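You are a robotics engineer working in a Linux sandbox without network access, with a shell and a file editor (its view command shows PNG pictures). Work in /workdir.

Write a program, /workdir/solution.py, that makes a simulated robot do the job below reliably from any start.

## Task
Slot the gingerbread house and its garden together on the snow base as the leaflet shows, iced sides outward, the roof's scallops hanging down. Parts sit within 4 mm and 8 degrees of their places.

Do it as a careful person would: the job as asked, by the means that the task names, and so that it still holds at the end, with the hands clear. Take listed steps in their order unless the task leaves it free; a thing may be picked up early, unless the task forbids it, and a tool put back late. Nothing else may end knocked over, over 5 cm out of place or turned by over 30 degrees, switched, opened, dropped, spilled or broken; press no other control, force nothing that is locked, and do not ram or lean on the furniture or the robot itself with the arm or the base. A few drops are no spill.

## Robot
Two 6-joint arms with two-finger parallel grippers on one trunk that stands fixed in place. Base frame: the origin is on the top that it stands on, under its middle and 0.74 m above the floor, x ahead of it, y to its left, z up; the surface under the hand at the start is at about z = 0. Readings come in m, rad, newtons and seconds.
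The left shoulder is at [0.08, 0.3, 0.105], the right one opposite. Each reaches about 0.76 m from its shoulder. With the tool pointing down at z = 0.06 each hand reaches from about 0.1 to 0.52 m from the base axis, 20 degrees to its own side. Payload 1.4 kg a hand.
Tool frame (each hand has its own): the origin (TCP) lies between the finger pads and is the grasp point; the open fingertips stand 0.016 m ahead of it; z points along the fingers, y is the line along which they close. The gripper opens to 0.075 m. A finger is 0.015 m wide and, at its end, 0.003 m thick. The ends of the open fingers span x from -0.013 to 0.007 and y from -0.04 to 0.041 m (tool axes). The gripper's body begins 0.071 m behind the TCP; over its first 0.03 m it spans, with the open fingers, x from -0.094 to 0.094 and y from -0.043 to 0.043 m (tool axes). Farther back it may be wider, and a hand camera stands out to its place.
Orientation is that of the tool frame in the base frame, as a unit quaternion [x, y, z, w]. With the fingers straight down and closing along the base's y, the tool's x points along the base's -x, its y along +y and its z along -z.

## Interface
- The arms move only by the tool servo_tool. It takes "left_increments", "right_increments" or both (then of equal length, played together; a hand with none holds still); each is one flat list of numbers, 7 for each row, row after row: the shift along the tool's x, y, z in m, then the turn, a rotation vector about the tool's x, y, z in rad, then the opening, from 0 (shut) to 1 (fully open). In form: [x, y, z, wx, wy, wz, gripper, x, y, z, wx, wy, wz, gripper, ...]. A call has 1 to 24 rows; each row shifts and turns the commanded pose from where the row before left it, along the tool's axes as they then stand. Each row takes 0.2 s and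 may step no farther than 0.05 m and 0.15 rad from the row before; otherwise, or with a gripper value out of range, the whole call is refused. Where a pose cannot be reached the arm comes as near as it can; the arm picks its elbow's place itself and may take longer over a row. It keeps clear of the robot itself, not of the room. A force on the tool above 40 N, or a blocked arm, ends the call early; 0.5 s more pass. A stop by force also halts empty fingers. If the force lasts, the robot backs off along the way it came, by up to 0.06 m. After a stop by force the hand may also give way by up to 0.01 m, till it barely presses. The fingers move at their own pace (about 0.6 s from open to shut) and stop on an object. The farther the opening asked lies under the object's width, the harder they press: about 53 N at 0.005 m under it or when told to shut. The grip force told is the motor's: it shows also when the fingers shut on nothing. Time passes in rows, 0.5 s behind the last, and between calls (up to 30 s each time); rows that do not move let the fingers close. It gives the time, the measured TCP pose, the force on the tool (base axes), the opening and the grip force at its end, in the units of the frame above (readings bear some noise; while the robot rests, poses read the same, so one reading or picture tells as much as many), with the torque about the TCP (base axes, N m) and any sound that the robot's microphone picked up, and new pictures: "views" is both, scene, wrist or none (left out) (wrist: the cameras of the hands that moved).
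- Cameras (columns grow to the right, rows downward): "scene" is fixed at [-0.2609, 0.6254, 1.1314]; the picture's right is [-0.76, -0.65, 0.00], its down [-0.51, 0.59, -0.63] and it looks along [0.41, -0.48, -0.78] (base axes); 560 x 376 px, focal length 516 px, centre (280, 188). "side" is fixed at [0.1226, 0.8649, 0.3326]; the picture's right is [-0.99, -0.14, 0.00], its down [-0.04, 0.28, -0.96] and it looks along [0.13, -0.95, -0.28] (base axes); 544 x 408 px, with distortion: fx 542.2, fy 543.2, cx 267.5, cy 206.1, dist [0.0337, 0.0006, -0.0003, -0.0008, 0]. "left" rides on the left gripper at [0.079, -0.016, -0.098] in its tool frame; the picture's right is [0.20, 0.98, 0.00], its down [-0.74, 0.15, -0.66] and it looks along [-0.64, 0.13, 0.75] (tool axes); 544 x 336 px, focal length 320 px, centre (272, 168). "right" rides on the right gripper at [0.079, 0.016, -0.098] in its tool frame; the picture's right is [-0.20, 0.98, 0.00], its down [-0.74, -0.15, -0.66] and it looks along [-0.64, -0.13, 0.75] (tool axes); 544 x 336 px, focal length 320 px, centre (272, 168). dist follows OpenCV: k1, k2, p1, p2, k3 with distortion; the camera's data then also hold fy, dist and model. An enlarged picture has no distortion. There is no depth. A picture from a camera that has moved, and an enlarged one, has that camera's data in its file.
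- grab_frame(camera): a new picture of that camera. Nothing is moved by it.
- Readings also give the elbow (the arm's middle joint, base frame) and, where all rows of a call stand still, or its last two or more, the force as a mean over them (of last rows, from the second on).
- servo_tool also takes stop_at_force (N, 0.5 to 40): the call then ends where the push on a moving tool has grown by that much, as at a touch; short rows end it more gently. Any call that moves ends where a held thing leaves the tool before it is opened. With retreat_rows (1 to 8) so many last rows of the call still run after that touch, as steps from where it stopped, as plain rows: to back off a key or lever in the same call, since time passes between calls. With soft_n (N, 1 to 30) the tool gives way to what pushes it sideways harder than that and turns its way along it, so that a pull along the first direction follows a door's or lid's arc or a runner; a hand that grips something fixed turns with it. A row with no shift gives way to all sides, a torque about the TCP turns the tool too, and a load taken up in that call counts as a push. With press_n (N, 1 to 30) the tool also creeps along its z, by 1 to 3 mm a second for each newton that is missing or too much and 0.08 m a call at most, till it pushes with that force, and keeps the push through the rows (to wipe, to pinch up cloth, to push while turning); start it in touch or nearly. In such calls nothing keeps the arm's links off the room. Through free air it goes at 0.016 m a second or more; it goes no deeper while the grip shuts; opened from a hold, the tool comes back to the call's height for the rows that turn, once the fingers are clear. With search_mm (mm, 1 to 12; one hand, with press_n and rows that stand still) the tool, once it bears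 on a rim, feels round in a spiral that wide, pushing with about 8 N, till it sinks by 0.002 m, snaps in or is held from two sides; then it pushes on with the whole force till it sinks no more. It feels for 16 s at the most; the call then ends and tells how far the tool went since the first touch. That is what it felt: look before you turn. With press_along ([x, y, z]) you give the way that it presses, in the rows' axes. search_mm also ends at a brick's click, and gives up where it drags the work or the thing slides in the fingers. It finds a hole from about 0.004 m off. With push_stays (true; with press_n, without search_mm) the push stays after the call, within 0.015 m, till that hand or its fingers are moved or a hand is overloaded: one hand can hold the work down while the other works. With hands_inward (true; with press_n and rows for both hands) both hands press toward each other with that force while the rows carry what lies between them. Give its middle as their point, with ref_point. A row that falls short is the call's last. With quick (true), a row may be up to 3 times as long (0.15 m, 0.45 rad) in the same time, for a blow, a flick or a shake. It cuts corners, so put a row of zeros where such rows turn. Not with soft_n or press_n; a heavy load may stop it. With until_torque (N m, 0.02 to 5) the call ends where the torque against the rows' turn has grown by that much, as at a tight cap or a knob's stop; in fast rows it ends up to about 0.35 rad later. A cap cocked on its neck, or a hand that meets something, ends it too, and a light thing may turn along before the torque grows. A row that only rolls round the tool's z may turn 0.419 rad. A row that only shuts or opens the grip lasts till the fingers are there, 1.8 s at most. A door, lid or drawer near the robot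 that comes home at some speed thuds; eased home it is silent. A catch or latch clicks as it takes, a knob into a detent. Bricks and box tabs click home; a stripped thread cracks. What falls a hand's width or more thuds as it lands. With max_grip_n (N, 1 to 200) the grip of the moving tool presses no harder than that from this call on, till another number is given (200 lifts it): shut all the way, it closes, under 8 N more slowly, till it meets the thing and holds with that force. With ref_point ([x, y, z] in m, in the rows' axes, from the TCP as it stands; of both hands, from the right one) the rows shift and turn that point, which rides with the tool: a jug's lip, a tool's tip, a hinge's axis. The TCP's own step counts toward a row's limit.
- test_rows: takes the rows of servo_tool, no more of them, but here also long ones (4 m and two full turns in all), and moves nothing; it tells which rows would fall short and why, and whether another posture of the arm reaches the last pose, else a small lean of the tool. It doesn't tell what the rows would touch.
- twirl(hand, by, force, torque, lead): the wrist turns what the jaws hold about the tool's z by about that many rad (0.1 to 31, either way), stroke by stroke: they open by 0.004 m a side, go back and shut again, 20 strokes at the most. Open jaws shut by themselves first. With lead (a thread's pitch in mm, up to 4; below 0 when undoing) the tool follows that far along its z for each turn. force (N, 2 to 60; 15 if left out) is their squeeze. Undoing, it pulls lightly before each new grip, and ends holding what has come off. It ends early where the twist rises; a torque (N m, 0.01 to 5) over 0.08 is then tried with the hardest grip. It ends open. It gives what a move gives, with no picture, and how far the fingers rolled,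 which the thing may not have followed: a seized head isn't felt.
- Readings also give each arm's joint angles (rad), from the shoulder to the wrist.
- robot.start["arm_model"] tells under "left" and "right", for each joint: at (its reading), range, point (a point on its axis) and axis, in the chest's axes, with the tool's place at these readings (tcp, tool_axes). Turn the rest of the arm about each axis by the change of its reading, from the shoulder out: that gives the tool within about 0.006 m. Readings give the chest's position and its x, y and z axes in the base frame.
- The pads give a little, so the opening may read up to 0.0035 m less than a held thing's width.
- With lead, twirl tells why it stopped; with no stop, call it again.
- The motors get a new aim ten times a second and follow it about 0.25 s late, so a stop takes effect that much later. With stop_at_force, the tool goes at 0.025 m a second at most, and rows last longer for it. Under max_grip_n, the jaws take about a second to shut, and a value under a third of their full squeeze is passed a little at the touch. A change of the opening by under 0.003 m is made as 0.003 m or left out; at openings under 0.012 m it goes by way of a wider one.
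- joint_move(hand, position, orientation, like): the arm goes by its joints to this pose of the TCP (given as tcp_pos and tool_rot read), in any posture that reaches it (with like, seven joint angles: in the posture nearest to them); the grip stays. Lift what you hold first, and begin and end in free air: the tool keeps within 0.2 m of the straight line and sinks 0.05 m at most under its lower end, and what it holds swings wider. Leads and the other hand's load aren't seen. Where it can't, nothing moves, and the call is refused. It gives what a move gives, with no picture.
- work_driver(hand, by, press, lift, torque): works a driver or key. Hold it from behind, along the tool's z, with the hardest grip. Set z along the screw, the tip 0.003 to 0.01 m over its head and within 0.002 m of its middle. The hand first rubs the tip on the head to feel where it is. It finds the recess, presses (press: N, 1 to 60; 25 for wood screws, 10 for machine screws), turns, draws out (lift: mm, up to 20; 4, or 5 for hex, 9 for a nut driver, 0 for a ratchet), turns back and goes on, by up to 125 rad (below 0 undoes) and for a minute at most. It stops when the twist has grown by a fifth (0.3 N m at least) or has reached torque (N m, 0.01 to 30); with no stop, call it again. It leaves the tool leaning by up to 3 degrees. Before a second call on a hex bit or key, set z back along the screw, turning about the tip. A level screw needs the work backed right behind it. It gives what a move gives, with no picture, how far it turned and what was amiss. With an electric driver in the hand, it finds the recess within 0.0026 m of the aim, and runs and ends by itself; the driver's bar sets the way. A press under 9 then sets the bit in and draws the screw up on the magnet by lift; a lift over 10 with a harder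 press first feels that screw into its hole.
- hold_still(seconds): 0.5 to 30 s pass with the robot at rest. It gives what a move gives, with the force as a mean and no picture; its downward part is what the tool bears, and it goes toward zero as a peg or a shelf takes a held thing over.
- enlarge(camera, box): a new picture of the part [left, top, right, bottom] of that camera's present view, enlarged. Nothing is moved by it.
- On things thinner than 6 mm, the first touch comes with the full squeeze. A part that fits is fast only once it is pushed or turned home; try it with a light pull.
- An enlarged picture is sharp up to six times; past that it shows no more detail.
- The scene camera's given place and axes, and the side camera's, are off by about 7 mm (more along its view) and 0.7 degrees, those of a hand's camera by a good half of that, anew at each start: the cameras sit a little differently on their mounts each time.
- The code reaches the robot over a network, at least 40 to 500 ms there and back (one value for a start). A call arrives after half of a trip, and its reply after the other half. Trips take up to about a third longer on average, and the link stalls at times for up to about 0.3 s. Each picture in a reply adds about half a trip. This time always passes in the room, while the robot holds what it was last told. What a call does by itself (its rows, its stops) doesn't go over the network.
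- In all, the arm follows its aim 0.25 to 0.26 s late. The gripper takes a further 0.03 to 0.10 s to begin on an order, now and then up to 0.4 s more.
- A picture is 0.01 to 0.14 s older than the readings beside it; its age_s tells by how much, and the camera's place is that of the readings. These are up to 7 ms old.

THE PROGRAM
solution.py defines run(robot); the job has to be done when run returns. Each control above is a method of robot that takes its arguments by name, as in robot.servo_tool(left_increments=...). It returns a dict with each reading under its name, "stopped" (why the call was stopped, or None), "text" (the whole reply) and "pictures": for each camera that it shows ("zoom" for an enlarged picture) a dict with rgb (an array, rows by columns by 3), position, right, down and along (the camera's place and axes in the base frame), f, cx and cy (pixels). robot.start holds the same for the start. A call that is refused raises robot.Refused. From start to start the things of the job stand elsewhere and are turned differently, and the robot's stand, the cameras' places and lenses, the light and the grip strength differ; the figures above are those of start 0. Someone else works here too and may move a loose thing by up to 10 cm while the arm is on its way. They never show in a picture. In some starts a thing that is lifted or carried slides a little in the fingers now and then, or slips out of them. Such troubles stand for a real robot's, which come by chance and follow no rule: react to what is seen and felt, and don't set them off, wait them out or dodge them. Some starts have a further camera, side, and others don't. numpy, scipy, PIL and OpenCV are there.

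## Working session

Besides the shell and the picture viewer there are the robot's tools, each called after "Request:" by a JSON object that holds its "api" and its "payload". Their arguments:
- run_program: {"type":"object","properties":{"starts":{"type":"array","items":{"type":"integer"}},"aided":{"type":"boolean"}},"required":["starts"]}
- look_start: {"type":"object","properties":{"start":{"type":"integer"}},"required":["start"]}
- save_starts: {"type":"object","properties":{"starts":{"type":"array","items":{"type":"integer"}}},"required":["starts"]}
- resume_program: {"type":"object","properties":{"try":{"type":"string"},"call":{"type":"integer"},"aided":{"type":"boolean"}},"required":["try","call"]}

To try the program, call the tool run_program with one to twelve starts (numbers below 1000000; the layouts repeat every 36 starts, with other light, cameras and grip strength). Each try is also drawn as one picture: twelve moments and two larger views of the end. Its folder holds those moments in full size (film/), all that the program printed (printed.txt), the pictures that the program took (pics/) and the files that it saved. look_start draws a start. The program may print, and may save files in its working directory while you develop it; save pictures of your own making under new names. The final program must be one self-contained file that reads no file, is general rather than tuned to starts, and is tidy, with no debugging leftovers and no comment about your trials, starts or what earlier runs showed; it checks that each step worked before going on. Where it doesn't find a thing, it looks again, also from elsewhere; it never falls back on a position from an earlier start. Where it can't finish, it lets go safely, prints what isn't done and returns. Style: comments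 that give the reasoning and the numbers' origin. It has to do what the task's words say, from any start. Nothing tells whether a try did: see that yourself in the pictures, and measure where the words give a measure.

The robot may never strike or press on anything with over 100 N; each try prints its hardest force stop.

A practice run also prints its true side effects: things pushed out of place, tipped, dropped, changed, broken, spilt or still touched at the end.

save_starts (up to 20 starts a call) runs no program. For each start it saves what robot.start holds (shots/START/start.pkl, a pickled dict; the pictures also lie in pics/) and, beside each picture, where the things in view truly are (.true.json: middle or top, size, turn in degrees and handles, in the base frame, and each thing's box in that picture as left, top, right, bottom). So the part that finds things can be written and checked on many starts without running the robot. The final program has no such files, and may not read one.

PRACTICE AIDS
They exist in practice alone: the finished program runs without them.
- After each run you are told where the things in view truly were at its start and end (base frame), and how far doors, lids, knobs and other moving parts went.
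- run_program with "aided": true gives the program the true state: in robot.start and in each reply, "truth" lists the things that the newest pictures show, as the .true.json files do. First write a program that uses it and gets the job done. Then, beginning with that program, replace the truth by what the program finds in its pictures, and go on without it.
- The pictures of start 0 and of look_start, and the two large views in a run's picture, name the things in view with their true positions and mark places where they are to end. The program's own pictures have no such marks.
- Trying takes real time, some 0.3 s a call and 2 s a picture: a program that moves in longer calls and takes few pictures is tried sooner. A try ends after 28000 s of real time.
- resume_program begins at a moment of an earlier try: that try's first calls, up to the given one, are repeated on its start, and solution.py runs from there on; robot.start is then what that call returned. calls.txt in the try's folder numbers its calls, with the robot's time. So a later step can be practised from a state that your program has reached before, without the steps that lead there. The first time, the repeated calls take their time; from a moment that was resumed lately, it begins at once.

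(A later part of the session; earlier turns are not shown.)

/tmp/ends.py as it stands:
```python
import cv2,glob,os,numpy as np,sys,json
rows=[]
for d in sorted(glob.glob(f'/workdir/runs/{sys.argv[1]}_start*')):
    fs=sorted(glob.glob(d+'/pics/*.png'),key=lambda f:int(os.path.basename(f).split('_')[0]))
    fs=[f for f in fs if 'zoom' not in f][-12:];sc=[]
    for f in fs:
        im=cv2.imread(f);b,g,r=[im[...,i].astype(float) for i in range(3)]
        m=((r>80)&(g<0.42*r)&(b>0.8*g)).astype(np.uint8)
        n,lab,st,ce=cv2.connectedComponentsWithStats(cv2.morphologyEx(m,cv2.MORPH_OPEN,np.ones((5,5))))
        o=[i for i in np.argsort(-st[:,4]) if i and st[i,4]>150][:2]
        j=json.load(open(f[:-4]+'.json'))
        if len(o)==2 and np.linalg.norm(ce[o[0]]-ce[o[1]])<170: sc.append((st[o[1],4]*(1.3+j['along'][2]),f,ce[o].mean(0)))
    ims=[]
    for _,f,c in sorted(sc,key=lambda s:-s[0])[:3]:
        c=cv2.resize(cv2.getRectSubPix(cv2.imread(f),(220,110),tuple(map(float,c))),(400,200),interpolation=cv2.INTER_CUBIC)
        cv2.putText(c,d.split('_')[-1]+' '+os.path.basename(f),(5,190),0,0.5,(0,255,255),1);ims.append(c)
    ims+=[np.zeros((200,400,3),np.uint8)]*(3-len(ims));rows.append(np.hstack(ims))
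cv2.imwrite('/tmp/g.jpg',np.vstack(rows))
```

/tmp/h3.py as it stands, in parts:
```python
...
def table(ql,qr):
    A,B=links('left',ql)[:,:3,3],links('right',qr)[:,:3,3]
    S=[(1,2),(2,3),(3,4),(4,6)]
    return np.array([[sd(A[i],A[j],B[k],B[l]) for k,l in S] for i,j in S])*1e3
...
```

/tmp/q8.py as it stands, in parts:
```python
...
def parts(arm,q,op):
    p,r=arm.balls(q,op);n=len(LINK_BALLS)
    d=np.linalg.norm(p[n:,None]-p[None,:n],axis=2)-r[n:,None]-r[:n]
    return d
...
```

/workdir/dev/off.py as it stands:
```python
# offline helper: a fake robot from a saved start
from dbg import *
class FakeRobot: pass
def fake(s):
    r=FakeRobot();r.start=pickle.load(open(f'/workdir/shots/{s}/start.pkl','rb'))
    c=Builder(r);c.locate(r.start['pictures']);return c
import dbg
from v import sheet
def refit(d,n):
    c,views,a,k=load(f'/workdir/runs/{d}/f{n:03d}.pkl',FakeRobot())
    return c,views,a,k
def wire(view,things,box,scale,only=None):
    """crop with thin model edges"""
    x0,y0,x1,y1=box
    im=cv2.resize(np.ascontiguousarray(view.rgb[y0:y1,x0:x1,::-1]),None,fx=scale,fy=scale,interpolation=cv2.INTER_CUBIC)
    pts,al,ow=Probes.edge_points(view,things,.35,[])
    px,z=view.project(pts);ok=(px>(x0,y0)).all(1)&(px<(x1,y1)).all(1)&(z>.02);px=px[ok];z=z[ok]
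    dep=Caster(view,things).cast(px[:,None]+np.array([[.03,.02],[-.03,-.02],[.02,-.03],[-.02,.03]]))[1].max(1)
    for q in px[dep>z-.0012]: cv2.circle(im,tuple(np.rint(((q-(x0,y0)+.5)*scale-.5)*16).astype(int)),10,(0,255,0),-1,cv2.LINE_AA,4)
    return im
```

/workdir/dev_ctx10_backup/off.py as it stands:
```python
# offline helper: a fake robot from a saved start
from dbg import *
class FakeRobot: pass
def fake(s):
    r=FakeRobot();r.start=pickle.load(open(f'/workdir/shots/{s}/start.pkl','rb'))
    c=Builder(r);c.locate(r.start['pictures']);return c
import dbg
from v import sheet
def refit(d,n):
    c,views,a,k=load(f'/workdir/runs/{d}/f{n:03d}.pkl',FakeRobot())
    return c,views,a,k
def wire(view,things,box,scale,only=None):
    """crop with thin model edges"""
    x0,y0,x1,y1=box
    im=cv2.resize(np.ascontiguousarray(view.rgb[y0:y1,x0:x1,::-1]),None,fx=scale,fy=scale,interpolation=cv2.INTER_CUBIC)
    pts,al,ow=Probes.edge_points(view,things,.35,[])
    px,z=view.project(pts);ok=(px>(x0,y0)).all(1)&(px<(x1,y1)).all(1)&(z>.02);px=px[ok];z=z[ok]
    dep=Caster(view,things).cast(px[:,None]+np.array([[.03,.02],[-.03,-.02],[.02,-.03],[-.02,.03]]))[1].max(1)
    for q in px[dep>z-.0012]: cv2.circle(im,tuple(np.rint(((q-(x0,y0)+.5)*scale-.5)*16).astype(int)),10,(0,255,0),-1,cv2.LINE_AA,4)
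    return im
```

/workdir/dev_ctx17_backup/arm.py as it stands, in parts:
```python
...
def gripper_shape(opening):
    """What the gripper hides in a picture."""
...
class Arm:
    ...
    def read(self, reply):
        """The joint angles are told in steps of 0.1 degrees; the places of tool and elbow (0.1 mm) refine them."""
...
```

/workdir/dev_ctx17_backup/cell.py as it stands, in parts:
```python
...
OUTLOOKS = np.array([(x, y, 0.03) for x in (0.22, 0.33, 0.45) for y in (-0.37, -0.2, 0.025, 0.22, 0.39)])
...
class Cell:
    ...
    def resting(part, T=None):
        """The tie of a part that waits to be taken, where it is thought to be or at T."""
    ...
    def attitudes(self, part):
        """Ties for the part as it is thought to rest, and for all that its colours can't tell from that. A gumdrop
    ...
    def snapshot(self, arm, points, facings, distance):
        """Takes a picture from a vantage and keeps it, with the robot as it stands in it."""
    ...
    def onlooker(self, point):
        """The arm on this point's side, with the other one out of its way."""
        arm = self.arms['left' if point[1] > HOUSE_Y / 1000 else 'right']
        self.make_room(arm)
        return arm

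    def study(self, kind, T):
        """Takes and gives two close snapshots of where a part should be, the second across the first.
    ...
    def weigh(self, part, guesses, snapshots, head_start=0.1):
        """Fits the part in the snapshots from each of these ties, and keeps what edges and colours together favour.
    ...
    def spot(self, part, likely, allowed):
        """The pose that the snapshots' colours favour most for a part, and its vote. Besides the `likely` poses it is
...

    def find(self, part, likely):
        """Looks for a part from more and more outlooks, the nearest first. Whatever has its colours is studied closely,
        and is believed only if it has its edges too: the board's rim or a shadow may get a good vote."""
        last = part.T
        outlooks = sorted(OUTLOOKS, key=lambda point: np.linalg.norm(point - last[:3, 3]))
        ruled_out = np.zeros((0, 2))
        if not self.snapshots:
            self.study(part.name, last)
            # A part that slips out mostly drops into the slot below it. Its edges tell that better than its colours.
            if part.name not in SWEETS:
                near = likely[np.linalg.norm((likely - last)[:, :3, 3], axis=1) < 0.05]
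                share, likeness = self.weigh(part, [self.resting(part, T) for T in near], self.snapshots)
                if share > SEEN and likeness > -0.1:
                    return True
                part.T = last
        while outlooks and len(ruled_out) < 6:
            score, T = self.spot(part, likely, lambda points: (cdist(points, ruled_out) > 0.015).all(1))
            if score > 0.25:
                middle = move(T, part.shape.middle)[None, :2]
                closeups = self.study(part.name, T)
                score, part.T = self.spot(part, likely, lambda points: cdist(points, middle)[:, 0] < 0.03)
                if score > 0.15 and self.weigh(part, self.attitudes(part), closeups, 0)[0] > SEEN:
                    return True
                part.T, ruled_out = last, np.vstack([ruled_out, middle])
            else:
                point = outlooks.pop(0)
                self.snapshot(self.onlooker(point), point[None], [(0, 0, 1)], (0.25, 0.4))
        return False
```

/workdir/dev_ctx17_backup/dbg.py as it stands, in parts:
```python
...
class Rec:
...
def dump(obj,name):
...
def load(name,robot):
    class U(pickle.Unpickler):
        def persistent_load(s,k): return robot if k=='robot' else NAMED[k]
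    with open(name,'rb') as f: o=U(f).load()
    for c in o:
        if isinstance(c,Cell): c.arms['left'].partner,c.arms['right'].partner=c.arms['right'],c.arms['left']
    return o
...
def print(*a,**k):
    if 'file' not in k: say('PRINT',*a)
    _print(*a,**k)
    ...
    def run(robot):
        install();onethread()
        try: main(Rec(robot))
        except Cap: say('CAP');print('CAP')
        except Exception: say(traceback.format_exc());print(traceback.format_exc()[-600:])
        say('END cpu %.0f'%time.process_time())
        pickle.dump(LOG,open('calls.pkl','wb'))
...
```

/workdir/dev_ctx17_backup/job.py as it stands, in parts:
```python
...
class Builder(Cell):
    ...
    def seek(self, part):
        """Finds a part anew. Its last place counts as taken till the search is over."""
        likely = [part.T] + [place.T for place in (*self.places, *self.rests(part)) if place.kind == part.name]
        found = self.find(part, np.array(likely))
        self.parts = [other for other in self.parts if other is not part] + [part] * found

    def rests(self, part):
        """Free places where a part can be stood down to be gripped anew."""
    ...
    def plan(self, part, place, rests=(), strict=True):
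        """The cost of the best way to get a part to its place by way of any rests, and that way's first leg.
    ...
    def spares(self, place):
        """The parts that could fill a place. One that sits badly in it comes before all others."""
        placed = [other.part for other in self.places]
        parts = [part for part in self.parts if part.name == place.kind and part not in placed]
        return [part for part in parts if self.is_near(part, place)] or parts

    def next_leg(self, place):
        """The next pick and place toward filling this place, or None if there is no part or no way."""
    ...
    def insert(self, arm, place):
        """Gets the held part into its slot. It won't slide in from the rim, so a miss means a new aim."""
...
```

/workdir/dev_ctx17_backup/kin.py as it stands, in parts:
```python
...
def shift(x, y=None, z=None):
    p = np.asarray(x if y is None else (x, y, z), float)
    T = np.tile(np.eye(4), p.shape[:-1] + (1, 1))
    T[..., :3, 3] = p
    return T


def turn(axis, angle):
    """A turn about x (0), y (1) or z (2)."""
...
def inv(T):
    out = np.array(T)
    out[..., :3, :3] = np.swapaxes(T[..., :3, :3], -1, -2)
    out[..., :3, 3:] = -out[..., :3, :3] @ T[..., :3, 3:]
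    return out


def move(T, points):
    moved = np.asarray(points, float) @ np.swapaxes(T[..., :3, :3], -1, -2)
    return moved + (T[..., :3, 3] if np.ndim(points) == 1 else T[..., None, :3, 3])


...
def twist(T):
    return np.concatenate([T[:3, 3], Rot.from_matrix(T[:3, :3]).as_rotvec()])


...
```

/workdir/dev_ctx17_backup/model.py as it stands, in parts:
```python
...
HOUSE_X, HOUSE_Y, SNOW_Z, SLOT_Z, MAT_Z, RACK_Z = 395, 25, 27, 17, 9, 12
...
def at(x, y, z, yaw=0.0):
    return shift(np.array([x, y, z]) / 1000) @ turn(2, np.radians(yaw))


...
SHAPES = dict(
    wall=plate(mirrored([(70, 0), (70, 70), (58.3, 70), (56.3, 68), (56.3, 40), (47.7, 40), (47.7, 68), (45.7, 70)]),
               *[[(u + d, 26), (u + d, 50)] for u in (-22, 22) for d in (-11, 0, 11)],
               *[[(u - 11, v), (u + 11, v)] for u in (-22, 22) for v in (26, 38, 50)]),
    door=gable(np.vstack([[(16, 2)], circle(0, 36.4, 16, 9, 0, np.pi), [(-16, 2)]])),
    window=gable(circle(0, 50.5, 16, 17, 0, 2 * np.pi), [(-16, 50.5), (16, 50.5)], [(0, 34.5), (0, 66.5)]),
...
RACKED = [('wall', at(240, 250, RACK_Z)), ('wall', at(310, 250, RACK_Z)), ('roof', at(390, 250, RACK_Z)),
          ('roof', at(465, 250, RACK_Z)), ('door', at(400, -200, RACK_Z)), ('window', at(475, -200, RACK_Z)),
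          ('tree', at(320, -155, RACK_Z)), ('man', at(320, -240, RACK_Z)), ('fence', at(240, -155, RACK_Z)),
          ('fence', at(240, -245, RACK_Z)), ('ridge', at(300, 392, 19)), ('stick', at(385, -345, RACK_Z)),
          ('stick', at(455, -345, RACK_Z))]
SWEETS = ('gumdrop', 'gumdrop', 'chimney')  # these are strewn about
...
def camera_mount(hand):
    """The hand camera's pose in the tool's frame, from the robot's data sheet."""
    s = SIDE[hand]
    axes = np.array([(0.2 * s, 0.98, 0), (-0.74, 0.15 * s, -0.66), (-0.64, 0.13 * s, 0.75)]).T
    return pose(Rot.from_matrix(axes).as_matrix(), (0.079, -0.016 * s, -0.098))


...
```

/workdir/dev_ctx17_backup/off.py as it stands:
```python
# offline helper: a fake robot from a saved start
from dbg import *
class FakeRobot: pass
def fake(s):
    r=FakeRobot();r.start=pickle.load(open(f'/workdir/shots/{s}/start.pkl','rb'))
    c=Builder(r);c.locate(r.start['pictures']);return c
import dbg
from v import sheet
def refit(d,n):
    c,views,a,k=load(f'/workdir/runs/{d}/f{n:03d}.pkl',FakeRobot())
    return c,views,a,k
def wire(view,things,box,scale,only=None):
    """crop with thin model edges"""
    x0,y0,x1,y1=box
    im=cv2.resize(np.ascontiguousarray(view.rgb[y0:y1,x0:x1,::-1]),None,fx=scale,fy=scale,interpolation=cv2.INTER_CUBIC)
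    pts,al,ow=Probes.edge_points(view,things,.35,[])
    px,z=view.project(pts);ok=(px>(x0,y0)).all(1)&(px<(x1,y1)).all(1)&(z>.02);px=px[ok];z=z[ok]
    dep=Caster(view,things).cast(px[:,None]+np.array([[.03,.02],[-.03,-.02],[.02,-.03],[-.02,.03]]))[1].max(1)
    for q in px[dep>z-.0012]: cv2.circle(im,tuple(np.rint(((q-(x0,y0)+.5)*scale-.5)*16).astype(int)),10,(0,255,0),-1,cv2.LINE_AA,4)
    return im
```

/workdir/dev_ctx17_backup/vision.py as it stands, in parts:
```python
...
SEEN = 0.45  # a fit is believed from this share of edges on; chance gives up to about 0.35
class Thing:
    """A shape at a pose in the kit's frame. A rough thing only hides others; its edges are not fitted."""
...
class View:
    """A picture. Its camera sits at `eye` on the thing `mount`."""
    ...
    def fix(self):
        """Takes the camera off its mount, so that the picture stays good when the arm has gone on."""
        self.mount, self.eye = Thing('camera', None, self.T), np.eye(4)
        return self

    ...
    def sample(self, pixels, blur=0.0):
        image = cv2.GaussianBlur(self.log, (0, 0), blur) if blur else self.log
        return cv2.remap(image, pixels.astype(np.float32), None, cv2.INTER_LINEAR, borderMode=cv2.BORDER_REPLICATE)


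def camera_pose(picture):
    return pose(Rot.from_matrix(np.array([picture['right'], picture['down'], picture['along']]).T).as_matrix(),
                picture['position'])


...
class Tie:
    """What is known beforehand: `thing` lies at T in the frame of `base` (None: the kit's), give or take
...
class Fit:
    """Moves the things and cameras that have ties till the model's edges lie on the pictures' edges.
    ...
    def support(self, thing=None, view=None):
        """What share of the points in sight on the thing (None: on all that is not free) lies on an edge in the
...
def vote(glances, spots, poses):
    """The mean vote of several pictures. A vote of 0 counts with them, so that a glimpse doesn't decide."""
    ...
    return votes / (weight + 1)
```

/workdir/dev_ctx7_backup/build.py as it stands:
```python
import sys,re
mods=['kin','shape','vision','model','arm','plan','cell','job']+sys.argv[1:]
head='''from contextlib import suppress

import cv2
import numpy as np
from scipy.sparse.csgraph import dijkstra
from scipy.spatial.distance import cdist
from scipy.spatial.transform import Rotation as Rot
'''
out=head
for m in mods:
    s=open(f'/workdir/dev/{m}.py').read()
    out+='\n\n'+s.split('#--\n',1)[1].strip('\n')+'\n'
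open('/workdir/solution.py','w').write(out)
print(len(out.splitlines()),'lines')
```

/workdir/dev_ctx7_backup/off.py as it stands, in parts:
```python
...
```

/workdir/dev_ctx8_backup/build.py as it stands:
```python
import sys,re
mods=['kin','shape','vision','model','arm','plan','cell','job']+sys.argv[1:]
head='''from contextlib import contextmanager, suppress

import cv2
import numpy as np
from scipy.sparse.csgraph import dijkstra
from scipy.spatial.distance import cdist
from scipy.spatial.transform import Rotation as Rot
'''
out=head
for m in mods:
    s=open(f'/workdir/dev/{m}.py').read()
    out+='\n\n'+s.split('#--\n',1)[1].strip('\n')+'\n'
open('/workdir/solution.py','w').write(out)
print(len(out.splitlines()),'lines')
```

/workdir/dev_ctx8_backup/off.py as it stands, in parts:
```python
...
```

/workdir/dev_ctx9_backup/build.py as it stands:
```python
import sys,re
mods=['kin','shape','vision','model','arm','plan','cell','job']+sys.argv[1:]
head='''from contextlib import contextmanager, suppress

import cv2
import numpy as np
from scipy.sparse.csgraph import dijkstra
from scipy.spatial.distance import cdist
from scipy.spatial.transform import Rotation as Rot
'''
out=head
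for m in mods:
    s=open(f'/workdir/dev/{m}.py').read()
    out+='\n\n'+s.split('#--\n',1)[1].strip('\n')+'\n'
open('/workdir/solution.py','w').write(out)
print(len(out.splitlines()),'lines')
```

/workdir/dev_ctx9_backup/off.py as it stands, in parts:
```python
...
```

```bash
cd /workdir/dev; cat > /tmp/t30.py <<'E'
import sys; sys.path.insert(0,'/workdir/dev')
from off import *
import json,time
from PIL import Image
c=fake(30)
for pl in c.places[:12]:
    if pl.kind in SWEETS: c.parts.append(Thing(pl.kind,SHAPES[pl.kind],pl.T)); pl.part=c.parts[-1]
    else:
        pl.part=c.spares(pl)[0]; pl.part.T=pl.T
tree=[p for p in c.parts if p.name=='tree'][0]
def view(n):
    p='/workdir/runs/077_start30/pics/'+n
    d=json.load(open(p+'.json')); d['rgb']=np.array(Image.open(p+'.png').convert('RGB'))
    eye=camera_mount('right')
    body=Thing('right',gripper_shape(0.075),c.stand.T@camera_pose(d)@inv(eye),rough=True)
    v=View(d,body,eye)
    things=c.kit+[q for q in c.parts if q is not tree]+[body]
    best=None
    T0=body.T
    for sp in (1,2):
        body.T=T0
        f=Fit([(v,things)],[Tie(body,None,T0,np.array([.005,.005,.005,.03,.03,.03])*sp)]).run()
        if best is None or f.support()>best[0]: best=(f.support(),body.T)
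    body.T=best[1]; print(n,round(best[0],2))
    return v.fix(),[body]
snaps={n:view(n+'_right') for n in ('1150','1154','1194','1197','1200','1203','1262','1274')}
pickle.dump((c.kit,c.parts,snaps),open('/tmp/t30.pkl','wb'))
R=at(320,-155,RACK_Z)
def show(T): return np.r_[(T[:3,3]*1000).round(1), np.degrees(twist(inv(R)@T)[3:]).round(1)]
for pair in (('1150','1154'),('1194','1197'),('1262','1274')):
    S=[snaps[n] for n in pair]
    print(pair,'plain',np.round(c.weigh(tree,[c.resting(tree,R)],S),2),show(tree.T))
    for tilt in (-.3,.3):
        for yaw in (-.25,0,.25):
            t=time.time()
            T=R@shift(0,0,.004)@turn(2,yaw)@turn(0,tilt)
            print('  ',tilt,yaw,np.round(c.weigh(tree,[Tie(tree,None,T,[.002,.003,.002,.1,.1,.1])],S),2),show(tree.T),round(time.time()-t,1))
E
timeout 280 python3 /tmp/t30.py 2>&1 | tail -50
```

```text
1150_right 0.73
1154_right 0.71
1194_right 0.73
1197_right 0.69
1200_right 0.72
1203_right 0.63
1262_right 0.76
1274_right 0.71
('1150', '1154') plain [0.7 0.4] [ 320.8 -154.6   11.9    0.2   -0.5    1.6]
   -0.3 -0.25 [0.7 0.4] [ 320.5 -155.1   11.6   -0.2   -0.3    3.2] 0.6
   -0.3 0 [0.7 0.4] [ 320.5 -155.    11.6   -0.2   -0.3    3.2] 0.6
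   -0.3 0.25 [0.7 0.4] [ 320.5 -155.    11.6   -0.2   -0.3    3.2] 0.7
   0.3 -0.25 [0.7 0.4] [ 320.5 -155.    11.6   -0.2   -0.3    3.2] 0.7
   0.3 0 [0.7 0.4] [ 320.5 -154.8   11.7    0.1   -0.3    3.1] 0.4
   0.3 0.25 [0.7 0.4] [ 320.4 -154.9   11.7    0.    -0.2    3.2] 0.4
('1194', '1197') plain [0.6 0.3] [ 319.7 -155.3   12.5    0.     9.8   -0.1]
   -0.3 -0.25 [0.6 0.3] [ 319.7 -155.3   12.6    0.1    9.9   -0.1] 0.8
   -0.3 0 [0.6 0.3] [ 319.7 -155.3   12.7    0.1    9.9   -0.2] 0.8
   -0.3 0.25 [0.6 0.3] [ 319.7 -155.3   12.7    0.1    9.9   -0.1] 0.7
   0.3 -0.25 [0.6 0.3] [ 319.7 -155.2   12.6    0.2    9.9   -0.1] 0.7
   0.3 0 [0.6 0.3] [ 319.7 -155.2   12.7    0.2    9.9   -0.2] 0.7
   0.3 0.25 [0.6 0.3] [ 319.7 -155.2   12.7    0.2    9.9   -0.2] 0.7
('1262', '1274') plain [0.6 0.4] [ 319.8 -154.6   11.4    0.1    9.5   -0.5]
   -0.3 -0.25 [0.6 0.4] [ 319.8 -154.6   11.4    0.1    9.5   -0.5] 0.8
   -0.3 0 [0.6 0.4] [ 319.8 -154.6   11.3    0.2    9.5   -0.5] 0.8
   -0.3 0.25 [0.6 0.4] [ 319.8 -154.6   11.3    0.2    9.5   -0.5] 0.8
   0.3 -0.25 [0.2 0.2] [ 320.  -155.    16.    17.1   -2.1  -14.2] 0.8
   0.3 0 [0.2 0.1] [ 320.  -155.    16.    17.2    0.     0. ] 0.8
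   0.3 0.25 [0.6 0.4] [ 319.8 -154.6   11.4    0.1    9.5   -0.5] 0.8
```

```bash
cd /workdir/dev; cp -r /workdir/dev /workdir/dev_ctx18_before; python3 - <<'E'
s=open('cell.py').read()
old=s[s.index("    def find(self, part, likely):"):]
new='''    def has_dropped_in(self, part, slots, point, snapshots):
        """A part that slips out mostly drops into the slot below it, and leans there. Its edges tell that better than
        its colours. Tells whether it stands in one of the slots within 70 mm of this point of the table."""
        near = slots[np.linalg.norm(slots[:, :2, 3] - point, axis=1) < 0.07]
        if part.name in SWEETS or not len(near):
            return False
        share, likeness = self.weigh(part, [self.resting(part, T) for T in near], snapshots)
        return share > SEEN and likeness > -0.1

    def find(self, part, likely):
        """Looks for a part from more and more outlooks, the nearest first. Whatever has its colours is studied closely,
        and is believed only if it has its edges too: the board's rim or a shadow may get a good vote."""
        last = part.T
        outlooks = sorted(OUTLOOKS, key=lambda point: np.linalg.norm(point - last[:3, 3]))
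        ruled_out = np.zeros((0, 2))
        if not self.snapshots and self.has_dropped_in(part, likely, last[:2, 3], self.study(part.name, last)):
            return True
        part.T = last
        while outlooks and len(ruled_out) < 6:
            score, T = self.spot(part, likely, lambda points: (cdist(points, ruled_out) > 0.015).all(1))
            if score > 0.25:
                middle = move(T, part.shape.middle)[None, :2]
                closeups = self.study(part.name, T)
                score, part.T = self.spot(part, likely, lambda points: cdist(points, middle)[:, 0] < 0.03)
                if (score > 0.15 and self.weigh(part, self.attitudes(part), closeups, 0)[0] > SEEN
                        or self.has_dropped_in(part, likely, middle, closeups)):
                    return True
                part.T, ruled_out = last, np.vstack([ruled_out, middle])
            else:
                point = outlooks.pop(0)
                self.snapshot(self.onlooker(point), point[None], [(0, 0, 1)], (0.25, 0.4))
        return False
'''
open('cell.py','w').write(s.replace(old,new))
t=open('/tmp/t30.py').read()
t=t[:t.index("snaps={")]+'''
names=('1194','1197','1200','1203','1206','1209','1212','1216','1227','1230','1236','1239','1259','1262','1270','1274')
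snaps={n:view(n+'_right') for n in names}
R=at(320,-155,RACK_Z)
def show(T): return np.r_[(T[:3,3]*1000).round(1), np.degrees(twist(inv(R)@T)[3:]).round(1)]
last=shift(0.005,0.03,0.09)@R
tree.T=last
likely=np.array([tree.T]+[p.T for p in (*c.places,*c.rests(tree)) if p.kind=='tree'])
t=time.time()
print(c.has_dropped_in(tree,likely,last[:2,3],[snaps['1194'],snaps['1197']]),show(tree.T),time.time()-t)
for a,b in zip(names[::2],names[1::2]):
    S=[snaps[a],snaps[b]]
    for T in likely:
        sh,lk=c.weigh(tree,[c.resting(tree,T)],S)
        if sh>0.33: print(a,b,'%.2f %.2f'%(sh,lk),show(tree.T))
'''
open('/tmp/t30b.py','w').write(t)
E
timeout 280 python3 /tmp/t30b.py 2>&1 | tail -70
```

```text
1194_right 0.73
1197_right 0.69
1200_right 0.72
1203_right 0.63
1206_right 0.75
1209_right 0.76
1212_right 0.61
1216_right 0.73
1227_right 0.72
1230_right 0.72
1236_right 0.69
1239_right 0.84
1259_right 0.76
1262_right 0.76
1270_right 0.54
1274_right 0.71
False [ 325. -125.  102.    0.    0.    0.] 0.6588456630706787
```

```bash
cd /workdir/dev; python3 - <<'E'
s=open('job.py').read()
old="""        likely = [part.T] + [place.T for place in (*self.places, *self.rests(part)) if place.kind == part.name]
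        found = self.find(part, np.array(likely))
"""
new="""        free = [place.T for place in (*self.places, *self.rests(part)) if place.kind == part.name and not place.part]
        # The racks of these three are not among the rests.
        racks = [T for kind, T in RACKED if kind == part.name and kind in ('tree', 'man', 'ridge')]
        found = self.find(part, np.array([part.T, *free, *racks]))
"""
assert old in s
open('job.py','w').write(s.replace(old,new))
t=open('/tmp/t30b.py').read()
t=t[:t.index("likely=np.array")]+'''
def study(kind,T):
    c.snapshots+= [snaps['1194'],snaps['1197']]
    return c.snapshots[-2:]
c.study=study; c.snapshots=[]
t=time.time(); c.seek(tree); print('first stage',tree in c.parts,show(tree.T),time.time()-t)
leg=c.plan(tree,c.places[12])[1]; print(leg.arm.hand,(leg.grasp[:3,3]*1000).round(1),leg.grasp[:3,2].round(2))
# second stage: last far off, the colours lead there
pairs=[('1209','1212'),('1262','1274')]
def study(kind,T):
    print(' study',show(T))
    near=np.linalg.norm(move(T,tree.shape.middle)[:2]-R[:2,3])<0.06
    c.snapshots+=[snaps[n] for n in pairs[int(near)]]
    return c.snapshots[-2:]
def snapshot(*a): c.snapshots.append(snaps['1200'])
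c.study=study; c.snapshot=snapshot; c.onlooker=lambda p:None; c.snapshots=[]; tree.T=at(288,90,60)
t=time.time(); c.seek(tree); print('second stage',tree in c.parts,show(tree.T),time.time()-t)
tree.T=R
if tree not in c.parts: c.parts.append(tree)
pl=c.places[12]; c.lost=[]
for k in range(4):
    leg=c.next_leg(pl); leg.blame=min(len(pl.failed),1); pl.failed.append(leg)
    print(k,leg.arm.hand,leg.place.name,(move(leg.grasp,(0,0,.007))*1000).round(1),leg.grasp[:3,2].round(2),leg.grasp[:3,0].round(2))
'''
open('/tmp/t30c.py','w').write(t)
E
timeout 280 python3 /tmp/t30c.py 2>&1 | tail -22
```

```text
1227_right 0.72
1230_right 0.72
1236_right 0.69
1239_right 0.84
1259_right 0.76
1262_right 0.76
1270_right 0.54
1274_right 0.71
first stage True [ 319.7 -155.3   12.5    0.     9.8   -0.1] 1.2167418003082275
left [ 0.   1.8 60.8] [-0.  -0.3 -1. ]
 study [288.  90.  60.   0.   0.   0.]
 study [378.8 -40.6  30.9 -25.3 -87.4 -25.3]
 study [408.1  -4.7  30.9  28.2 -86.8  28.2]
 study [359.9 -47.4  27.    0.    0.  -82.5]
 study [368.3 -40.5  30.5 -48.1  80.4  48.1]
 study [399.1 -30.7  30.9  -9.9 -89.6  -9.9]
 study [425.6  -2.6  30.9  24.7 -87.5  24.7]
second stage False [288.  90.  60.   0.   0.   0.] 28.98241114616394
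0 left tree [ 0.  0. 54.] [-0.  -0.3 -1. ] [-0.   1.  -0.3]
1 left tree [ 0.  0. 54.] [-0.  -0.3 -1. ] [-0.   1.  -0.3]
2 right tree [ 0.  0. 66.] [ 0.   0.5 -0.9] [-0.  -0.9 -0.5]
3 left tree [ 0.  0. 60.] [-0.  -0.3 -1. ] [-0.   1.  -0.3]
```

```bash
cd /workdir/dev; python3 build.py; cd ..; awk 'length>130' solution.py; python3 /tmp/smoke.py; cp solution.py solution_final_v3.py; diff solution_final_v2.py solution.py; rm -rf dev_ctx18_before; cp -r dev dev_ctx18_backup; df -h /workdir | tail -1
```

```text
2376 lines
[]
1749a1750,1758
>     def has_dropped_in(self, part, slots, point, snapshots):
>         """A part that slips out mostly drops into the slot below it, and leans there. Its edges tell that better than
>         its colours. Tells whether it stands in one of the slots within 70 mm of this point of the table."""
>         near = slots[np.linalg.norm(slots[:, :2, 3] - point, axis=1) < 0.07]
>         if part.name in SWEETS or not len(near):
>             return False
>         share, likeness = self.weigh(part, [self.resting(part, T) for T in near], snapshots)
>         return share > SEEN and likeness > -0.1
> 
1756,1764c1765,1767
<         if not self.snapshots:
<             self.study(part.name, last)
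<             # A part that slips out mostly drops into the slot below it. Its edges tell that better than its colours.
<             if part.name not in SWEETS:
<                 near = likely[np.linalg.norm((likely - last)[:, :3, 3], axis=1) < 0.05]
<                 share, likeness = self.weigh(part, [self.resting(part, T) for T in near], self.snapshots)
<                 if share > SEEN and likeness > -0.1:
<                     return True
<                 part.T = last
---
>         if not self.snapshots and self.has_dropped_in(part, likely, last[:2, 3], self.study(part.name, last)):
>             return True
>         part.T = last
1771c1774,1775
<                 if score > 0.15 and self.weigh(part, self.attitudes(part), closeups, 0)[0] > SEEN:
---
>                 if (score > 0.15 and self.weigh(part, self.attitudes(part), closeups, 0)[0] > SEEN
>                         or self.has_dropped_in(part, likely, middle, closeups)):
1898,1899c1902,1905
<         likely = [part.T] + [place.T for place in (*self.places, *self.rests(part)) if place.kind == part.name]
<         found = self.find(part, np.array(likely))
---
>         free = [place.T for place in (*self.places, *self.rests(part)) if place.kind == part.name and not place.part]
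>         # The racks of these three are not among the rests.
>         racks = [T for kind, T in RACKED if kind == part.name and kind in ('tree', 'man', 'ridge')]
>         found = self.find(part, np.array([part.T, *free, *racks]))
/dev/vda        252G   42G   40G  51% /
```

Request:
{"api": "run_program", "payload": {"starts": [31,32,33,34]}}

```text
start 31: the program ran to its end; ended at 2003 s after 1190 calls; force stops 0; side effects: none; picture: runs/079_start31/film.png
truly, at the start (base frame, m): gingerbread side wall middle [0.24, 0.25, 0.047], turned -90.0 degrees; gingerbread side wall middle [0.31, 0.25, 0.047], turned -90.0 degrees; gingerbread door gable middle [0.4, -0.2, 0.071], turned -90.0 degrees; gingerbread window gable middle [0.475, -0.2, 0.071], turned -90.0 degrees; gingerbread roof panel middle [0.39, 0.25, 0.045], turned -90.0 degrees; gingerbread roof panel middle [0.465, 0.25, 0.045], turned -90.0 degrees; gingerbread ridge strip middle [0.3, 0.392, 0.026], turned -90.0 degrees; gingerbread chimney middle [0.44, -0.256, 0.027], turned -79.0 degrees; gumdrop middle [0.448, -0.313, 0.02], turned -125.0 degrees; peppermint stick middle [0.385, -0.345, 0.042], turned -90.0 degrees; gingerbread fence middle [0.24, -0.155, 0.03], turned -90.0 degrees; gumdrop middle [0.409, -0.379, 0.02], turned 66.0 degrees; peppermint stick middle [0.455, -0.345, 0.042], turned -90.0 degrees; gingerbread fence middle [0.24, -0.245, 0.03], turned -90.0 degrees; gingerbread fir tree middle [0.32, -0.155, 0.05], turned -90.0 degrees; gingerbread man middle [0.32, -0.24, 0.047], turned -90.0 degrees
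truly, at the end (base frame, m): gingerbread side wall middle [0.396, -0.02, 0.052], turned 0.0 degrees; gingerbread side wall middle [0.395, 0.07, 0.052], turned -180.0 degrees; gingerbread door gable middle [0.343, 0.025, 0.086], turned -90.0 degrees; gingerbread window gable middle [0.447, 0.025, 0.086], turned 90.0 degrees; gingerbread roof panel middle [0.395, 0.066, 0.106], turned -180.0 degrees; gingerbread roof panel middle [0.395, -0.016, 0.106], turned 0.0 degrees; gingerbread ridge strip middle [0.396, 0.025, 0.14], turned -90.0 degrees; gingerbread chimney middle [0.396, 0.026, 0.159], turned 0.0 degrees; gumdrop middle [0.365, 0.026, 0.152], turned -4.0 degrees; peppermint stick middle [0.302, 0.051, 0.047], turned -1.0 degrees; gingerbread fence middle [0.238, 0.085, 0.035], turned -90.0 degrees; gumdrop middle [0.427, 0.025, 0.152], turned 37.0 degrees; peppermint stick middle [0.302, -0.001, 0.047], turned 180.0 degrees; gingerbread fence middle [0.238, -0.035, 0.035], turned -90.0 degrees; gingerbread fir tree middle [0.288, 0.097, 0.055], turned -90.0 degrees; gingerbread man middle [0.288, -0.048, 0.052], turned -90.0 degrees
The house and its garden stand.

start 32: the program ran to its end; ended at 1947 s after 1173 calls; force stops 0; side effects: none; picture: runs/079_start32/film.png
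truly, at the start (base frame, m): gingerbread side wall middle [0.24, 0.25, 0.047], turned -90.0 degrees; gingerbread side wall middle [0.31, 0.25, 0.047], turned -90.0 degrees; gingerbread door gable middle [0.4, -0.2, 0.071], turned -90.0 degrees; gingerbread window gable middle [0.475, -0.2, 0.071], turned -90.0 degrees; gingerbread roof panel middle [0.39, 0.25, 0.045], turned -90.0 degrees; gingerbread roof panel middle [0.465, 0.25, 0.045], turned -90.0 degrees; gingerbread ridge strip middle [0.3, 0.392, 0.026], turned -90.0 degrees; gingerbread chimney middle [0.463, -0.394, 0.027], turned -18.0 degrees; gumdrop middle [0.517, -0.266, 0.008], turned -100.0 degrees; peppermint stick middle [0.385, -0.345, 0.042], turned -90.0 degrees; gingerbread fence middle [0.24, -0.155, 0.03], turned -90.0 degrees; gumdrop middle [0.433, -0.298, 0.02], turned 114.0 degrees; peppermint stick middle [0.455, -0.345, 0.042], turned -90.0 degrees; gingerbread fence middle [0.24, -0.245, 0.03], turned -90.0 degrees; gingerbread fir tree middle [0.32, -0.155, 0.05], turned -90.0 degrees; gingerbread man middle [0.32, -0.24, 0.047], turned -90.0 degrees
truly, at the end (base frame, m): gingerbread side wall middle [0.394, -0.019, 0.052], turned 0.0 degrees; gingerbread side wall middle [0.394, 0.071, 0.052], turned -180.0 degrees; gingerbread door gable middle [0.342, 0.026, 0.086], turned -90.0 degrees; gingerbread window gable middle [0.446, 0.026, 0.086], turned 90.0 degrees; gingerbread roof panel middle [0.394, 0.067, 0.106], turned -180.0 degrees; gingerbread roof panel middle [0.394, -0.015, 0.106], turned 0.0 degrees; gingerbread ridge strip middle [0.393, 0.027, 0.14], turned -90.0 degrees; gingerbread chimney middle [0.393, 0.027, 0.159], turned 0.0 degrees; gumdrop middle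 [0.363, 0.026, 0.152], turned -30.0 degrees; peppermint stick middle [0.302, 0.05, 0.047], turned -15.0 degrees; gingerbread fence middle [0.238, -0.035, 0.035], turned -90.0 degrees; gumdrop middle [0.425, 0.027, 0.152], turned -171.0 degrees; peppermint stick middle [0.302, -0.001, 0.047], turned -180.0 degrees; gingerbread fence middle [0.238, 0.085, 0.035], turned -90.0 degrees; gingerbread fir tree middle [0.287, 0.097, 0.055], turned -90.0 degrees; gingerbread man middle [0.288, -0.047, 0.052], turned -90.0 degrees
front gumdrop: the gumdrop is not where it should be
front gumdrop: the part has moved
The house and its garden stand.

start 33: the program ran to its end; ended at 2391 s after 1360 calls; force stops 0; side effects: none; picture: runs/079_start33/film.png
truly, at the start (base frame, m): gingerbread side wall middle [0.24, 0.3, 0.047], turned -90.0 degrees; gingerbread side wall middle [0.31, 0.3, 0.047], turned -90.0 degrees; gingerbread door gable middle [0.4, -0.15, 0.071], turned -90.0 degrees; gingerbread window gable middle [0.475, -0.15, 0.071], turned -90.0 degrees; gingerbread roof panel middle [0.39, 0.3, 0.045], turned -90.0 degrees; gingerbread roof panel middle [0.465, 0.3, 0.045], turned -90.0 degrees; gingerbread ridge strip middle [0.3, 0.442, 0.026], turned -90.0 degrees; gingerbread chimney middle [0.43, -0.151, 0.027], turned 28.0 degrees; gumdrop middle [0.521, -0.206, 0.008], turned -94.0 degrees; peppermint stick middle [0.385, -0.295, 0.042], turned -90.0 degrees; gingerbread fence middle [0.24, -0.105, 0.03], turned -90.0 degrees; gumdrop middle [0.344, -0.261, 0.02], turned 89.0 degrees; peppermint stick middle [0.455, -0.295, 0.042], turned -90.0 degrees; gingerbread fence middle [0.24, -0.195, 0.03], turned -90.0 degrees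; gingerbread fir tree middle [0.32, -0.105, 0.05], turned -90.0 degrees; gingerbread man middle [0.32, -0.19, 0.047], turned -90.0 degrees
truly, at the end (base frame, m): gingerbread side wall middle [0.394, 0.121, 0.052], turned 180.0 degrees; gingerbread side wall middle [0.394, 0.031, 0.052], turned 0.0 degrees; gingerbread door gable middle [0.342, 0.076, 0.086], turned -90.0 degrees; gingerbread window gable middle [0.446, 0.075, 0.086], turned 90.0 degrees; gingerbread roof panel middle [0.394, 0.117, 0.106], turned 180.0 degrees; gingerbread roof panel middle [0.394, 0.035, 0.106], turned 0.0 degrees; gingerbread ridge strip middle [0.394, 0.075, 0.14], turned -90.0 degrees; gingerbread chimney middle [0.394, 0.075, 0.159], turned 90.0 degrees; gumdrop middle [0.363, 0.075, 0.152], turned 12.0 degrees; peppermint stick middle [0.302, 0.1, 0.047], turned -15.0 degrees; gingerbread fence middle [0.238, 0.135, 0.035], turned -90.0 degrees; gumdrop middle [0.426, 0.075, 0.152], turned 134.0 degrees; peppermint stick middle [0.302, 0.049, 0.047], turned 180.0 degrees; gingerbread fence middle [0.238, 0.014, 0.035], turned -90.0 degrees; gingerbread fir tree middle [0.288, 0.147, 0.055], turned -90.0 degrees; gingerbread man middle [0.288, 0.002, 0.052], turned -90.0 degrees
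back gumdrop: the hand does not get a good grip
front gumdrop: the part has moved
front gumdrop: stopped in row 3 (right hand): the held thing left the tool; the commanded pose is now the measured one
The house and its garden stand.

start 34: the program ran to its end; ended at 2139 s after 1193 calls; force stops 0; side effects: none; picture: runs/079_start34/film.png
truly, at the start (base frame, m): gingerbread side wall middle [0.24, 0.25, 0.047], turned -90.0 degrees; gingerbread side wall middle [0.31, 0.25, 0.047], turned -90.0 degrees; gingerbread door gable middle [0.4, -0.2, 0.071], turned -90.0 degrees; gingerbread window gable middle [0.475, -0.2, 0.071], turned -90.0 degrees; gingerbread roof panel middle [0.39, 0.25, 0.045], turned -90.0 degrees; gingerbread roof panel middle [0.465, 0.25, 0.045], turned -90.0 degrees; gingerbread ridge strip middle [0.3, 0.392, 0.026], turned -90.0 degrees; gingerbread chimney middle [0.446, -0.429, 0.01], turned 5.0 degrees; gumdrop middle [0.274, -0.182, 0.02], turned 26.0 degrees; peppermint stick middle [0.385, -0.345, 0.042], turned -90.0 degrees; gingerbread fence middle [0.24, -0.155, 0.03], turned -90.0 degrees; gumdrop middle [0.377, -0.411, 0.008], turned 177.0 degrees; peppermint stick middle [0.455, -0.345, 0.042], turned -90.0 degrees; gingerbread fence middle [0.24, -0.245, 0.03], turned -90.0 degrees; gingerbread fir tree middle [0.32, -0.155, 0.05], turned -90.0 degrees; gingerbread man middle [0.32, -0.24, 0.047], turned -90.0 degrees
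truly, at the end (base frame, m): gingerbread side wall middle [0.394, -0.02, 0.052], turned 0.0 degrees; gingerbread side wall middle [0.394, 0.07, 0.052], turned 180.0 degrees; gingerbread door gable middle [0.342, 0.026, 0.086], turned -90.0 degrees; gingerbread window gable middle [0.446, 0.026, 0.086], turned 90.0 degrees; gingerbread roof panel middle [0.394, 0.067, 0.106], turned 180.0 degrees; gingerbread roof panel middle [0.394, -0.015, 0.106], turned 0.0 degrees; gingerbread ridge strip middle [0.394, 0.027, 0.14], turned -90.0 degrees; gingerbread chimney middle [0.395, 0.027, 0.159], turned 180.0 degrees; gumdrop middle [0.426, 0.027, 0.152], turned 147.0 degrees; peppermint stick middle [0.302, 0.05, 0.047], turned -165.0 degrees; gingerbread fence middle [0.238, 0.084, 0.035], turned -90.0 degrees; gumdrop middle [0.363, 0.026, 0.152], turned -16.0 degrees; gingerbread fence middle [0.238, -0.035, 0.035], turned -90.0 degrees; gingerbread fir tree middle [0.288, 0.097, 0.055], turned -90.0 degrees; gingerbread man middle [0.287, -0.048, 0.052], turned -90.0 degrees; snow base middle [0.35, 0.025, 0.018], turned -90.0 degrees
The house and its garden stand.
```

```bash
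cd /workdir; cmp solution.py solution_final_v3.py && echo same; python3 /tmp/ends.py 079; ls runs/079_start34/pics/*.png | sed 's/.*\///' | sort -n | tail -8 | tr '\n' ' '; python3 - <<'E'
from PIL import Image
import glob,os
f=sorted(glob.glob('/workdir/runs/079_start34/pics/*.png'),key=lambda p:int(os.path.basename(p).split('_')[0]))[-6:]
S=Image.new('RGB',(544*3,336*2))
for i,p in enumerate(f): S.paste(Image.open(p).resize((544,336)),(i%3*544,i//3*336))
S.save('/tmp/f.jpg',quality=88)
E
```

```text
same
1233_right.png 1237_right.png 1240_right.png 1241_zoom.png 1244_right.png 1245_zoom.png 1248_right.png 1251_right.png 
```

View /tmp/g.jpg

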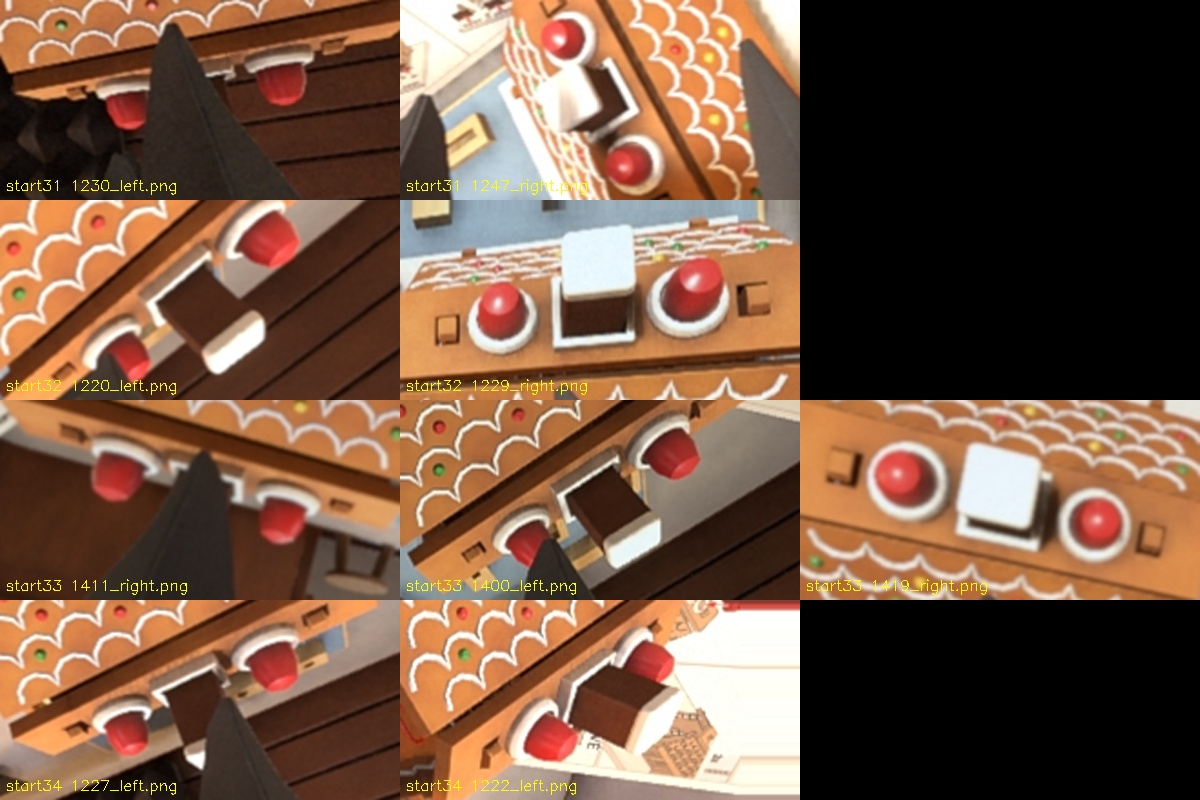

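View /tmp/f.jpg

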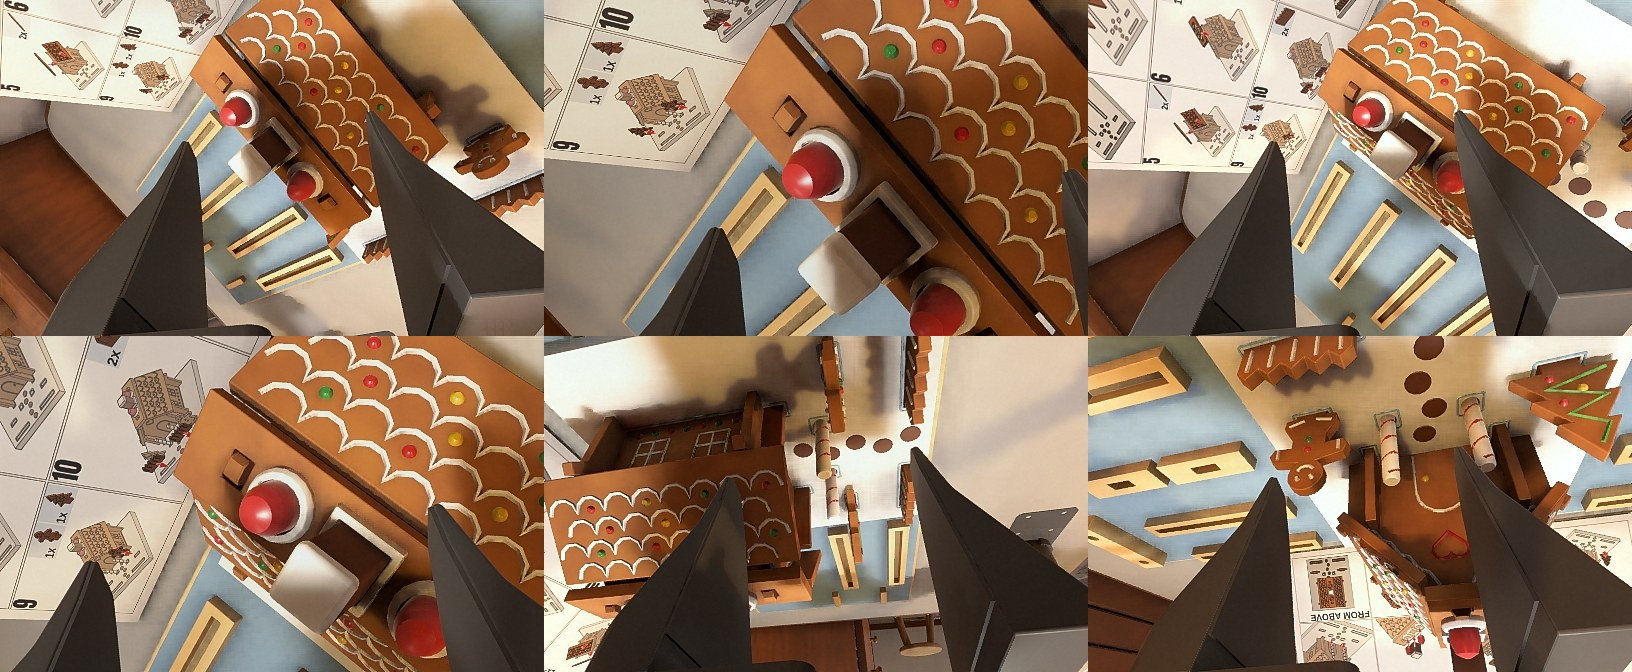

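```bash
cd /workdir; python3 - <<'E'
import os,random
used={int(d.split('start')[1].split('_')[0]) for d in os.listdir('runs') if 'start' in d}|{int(d) for d in os.listdir('shots')}
s=random.sample([k for k in range(1000,100000) if k not in used],5)
print(s,[k%36 for k in s])
E
```

```text
[84099, 51534, 58091, 60695, 75128] [3, 18, 23, 35, 32]
```

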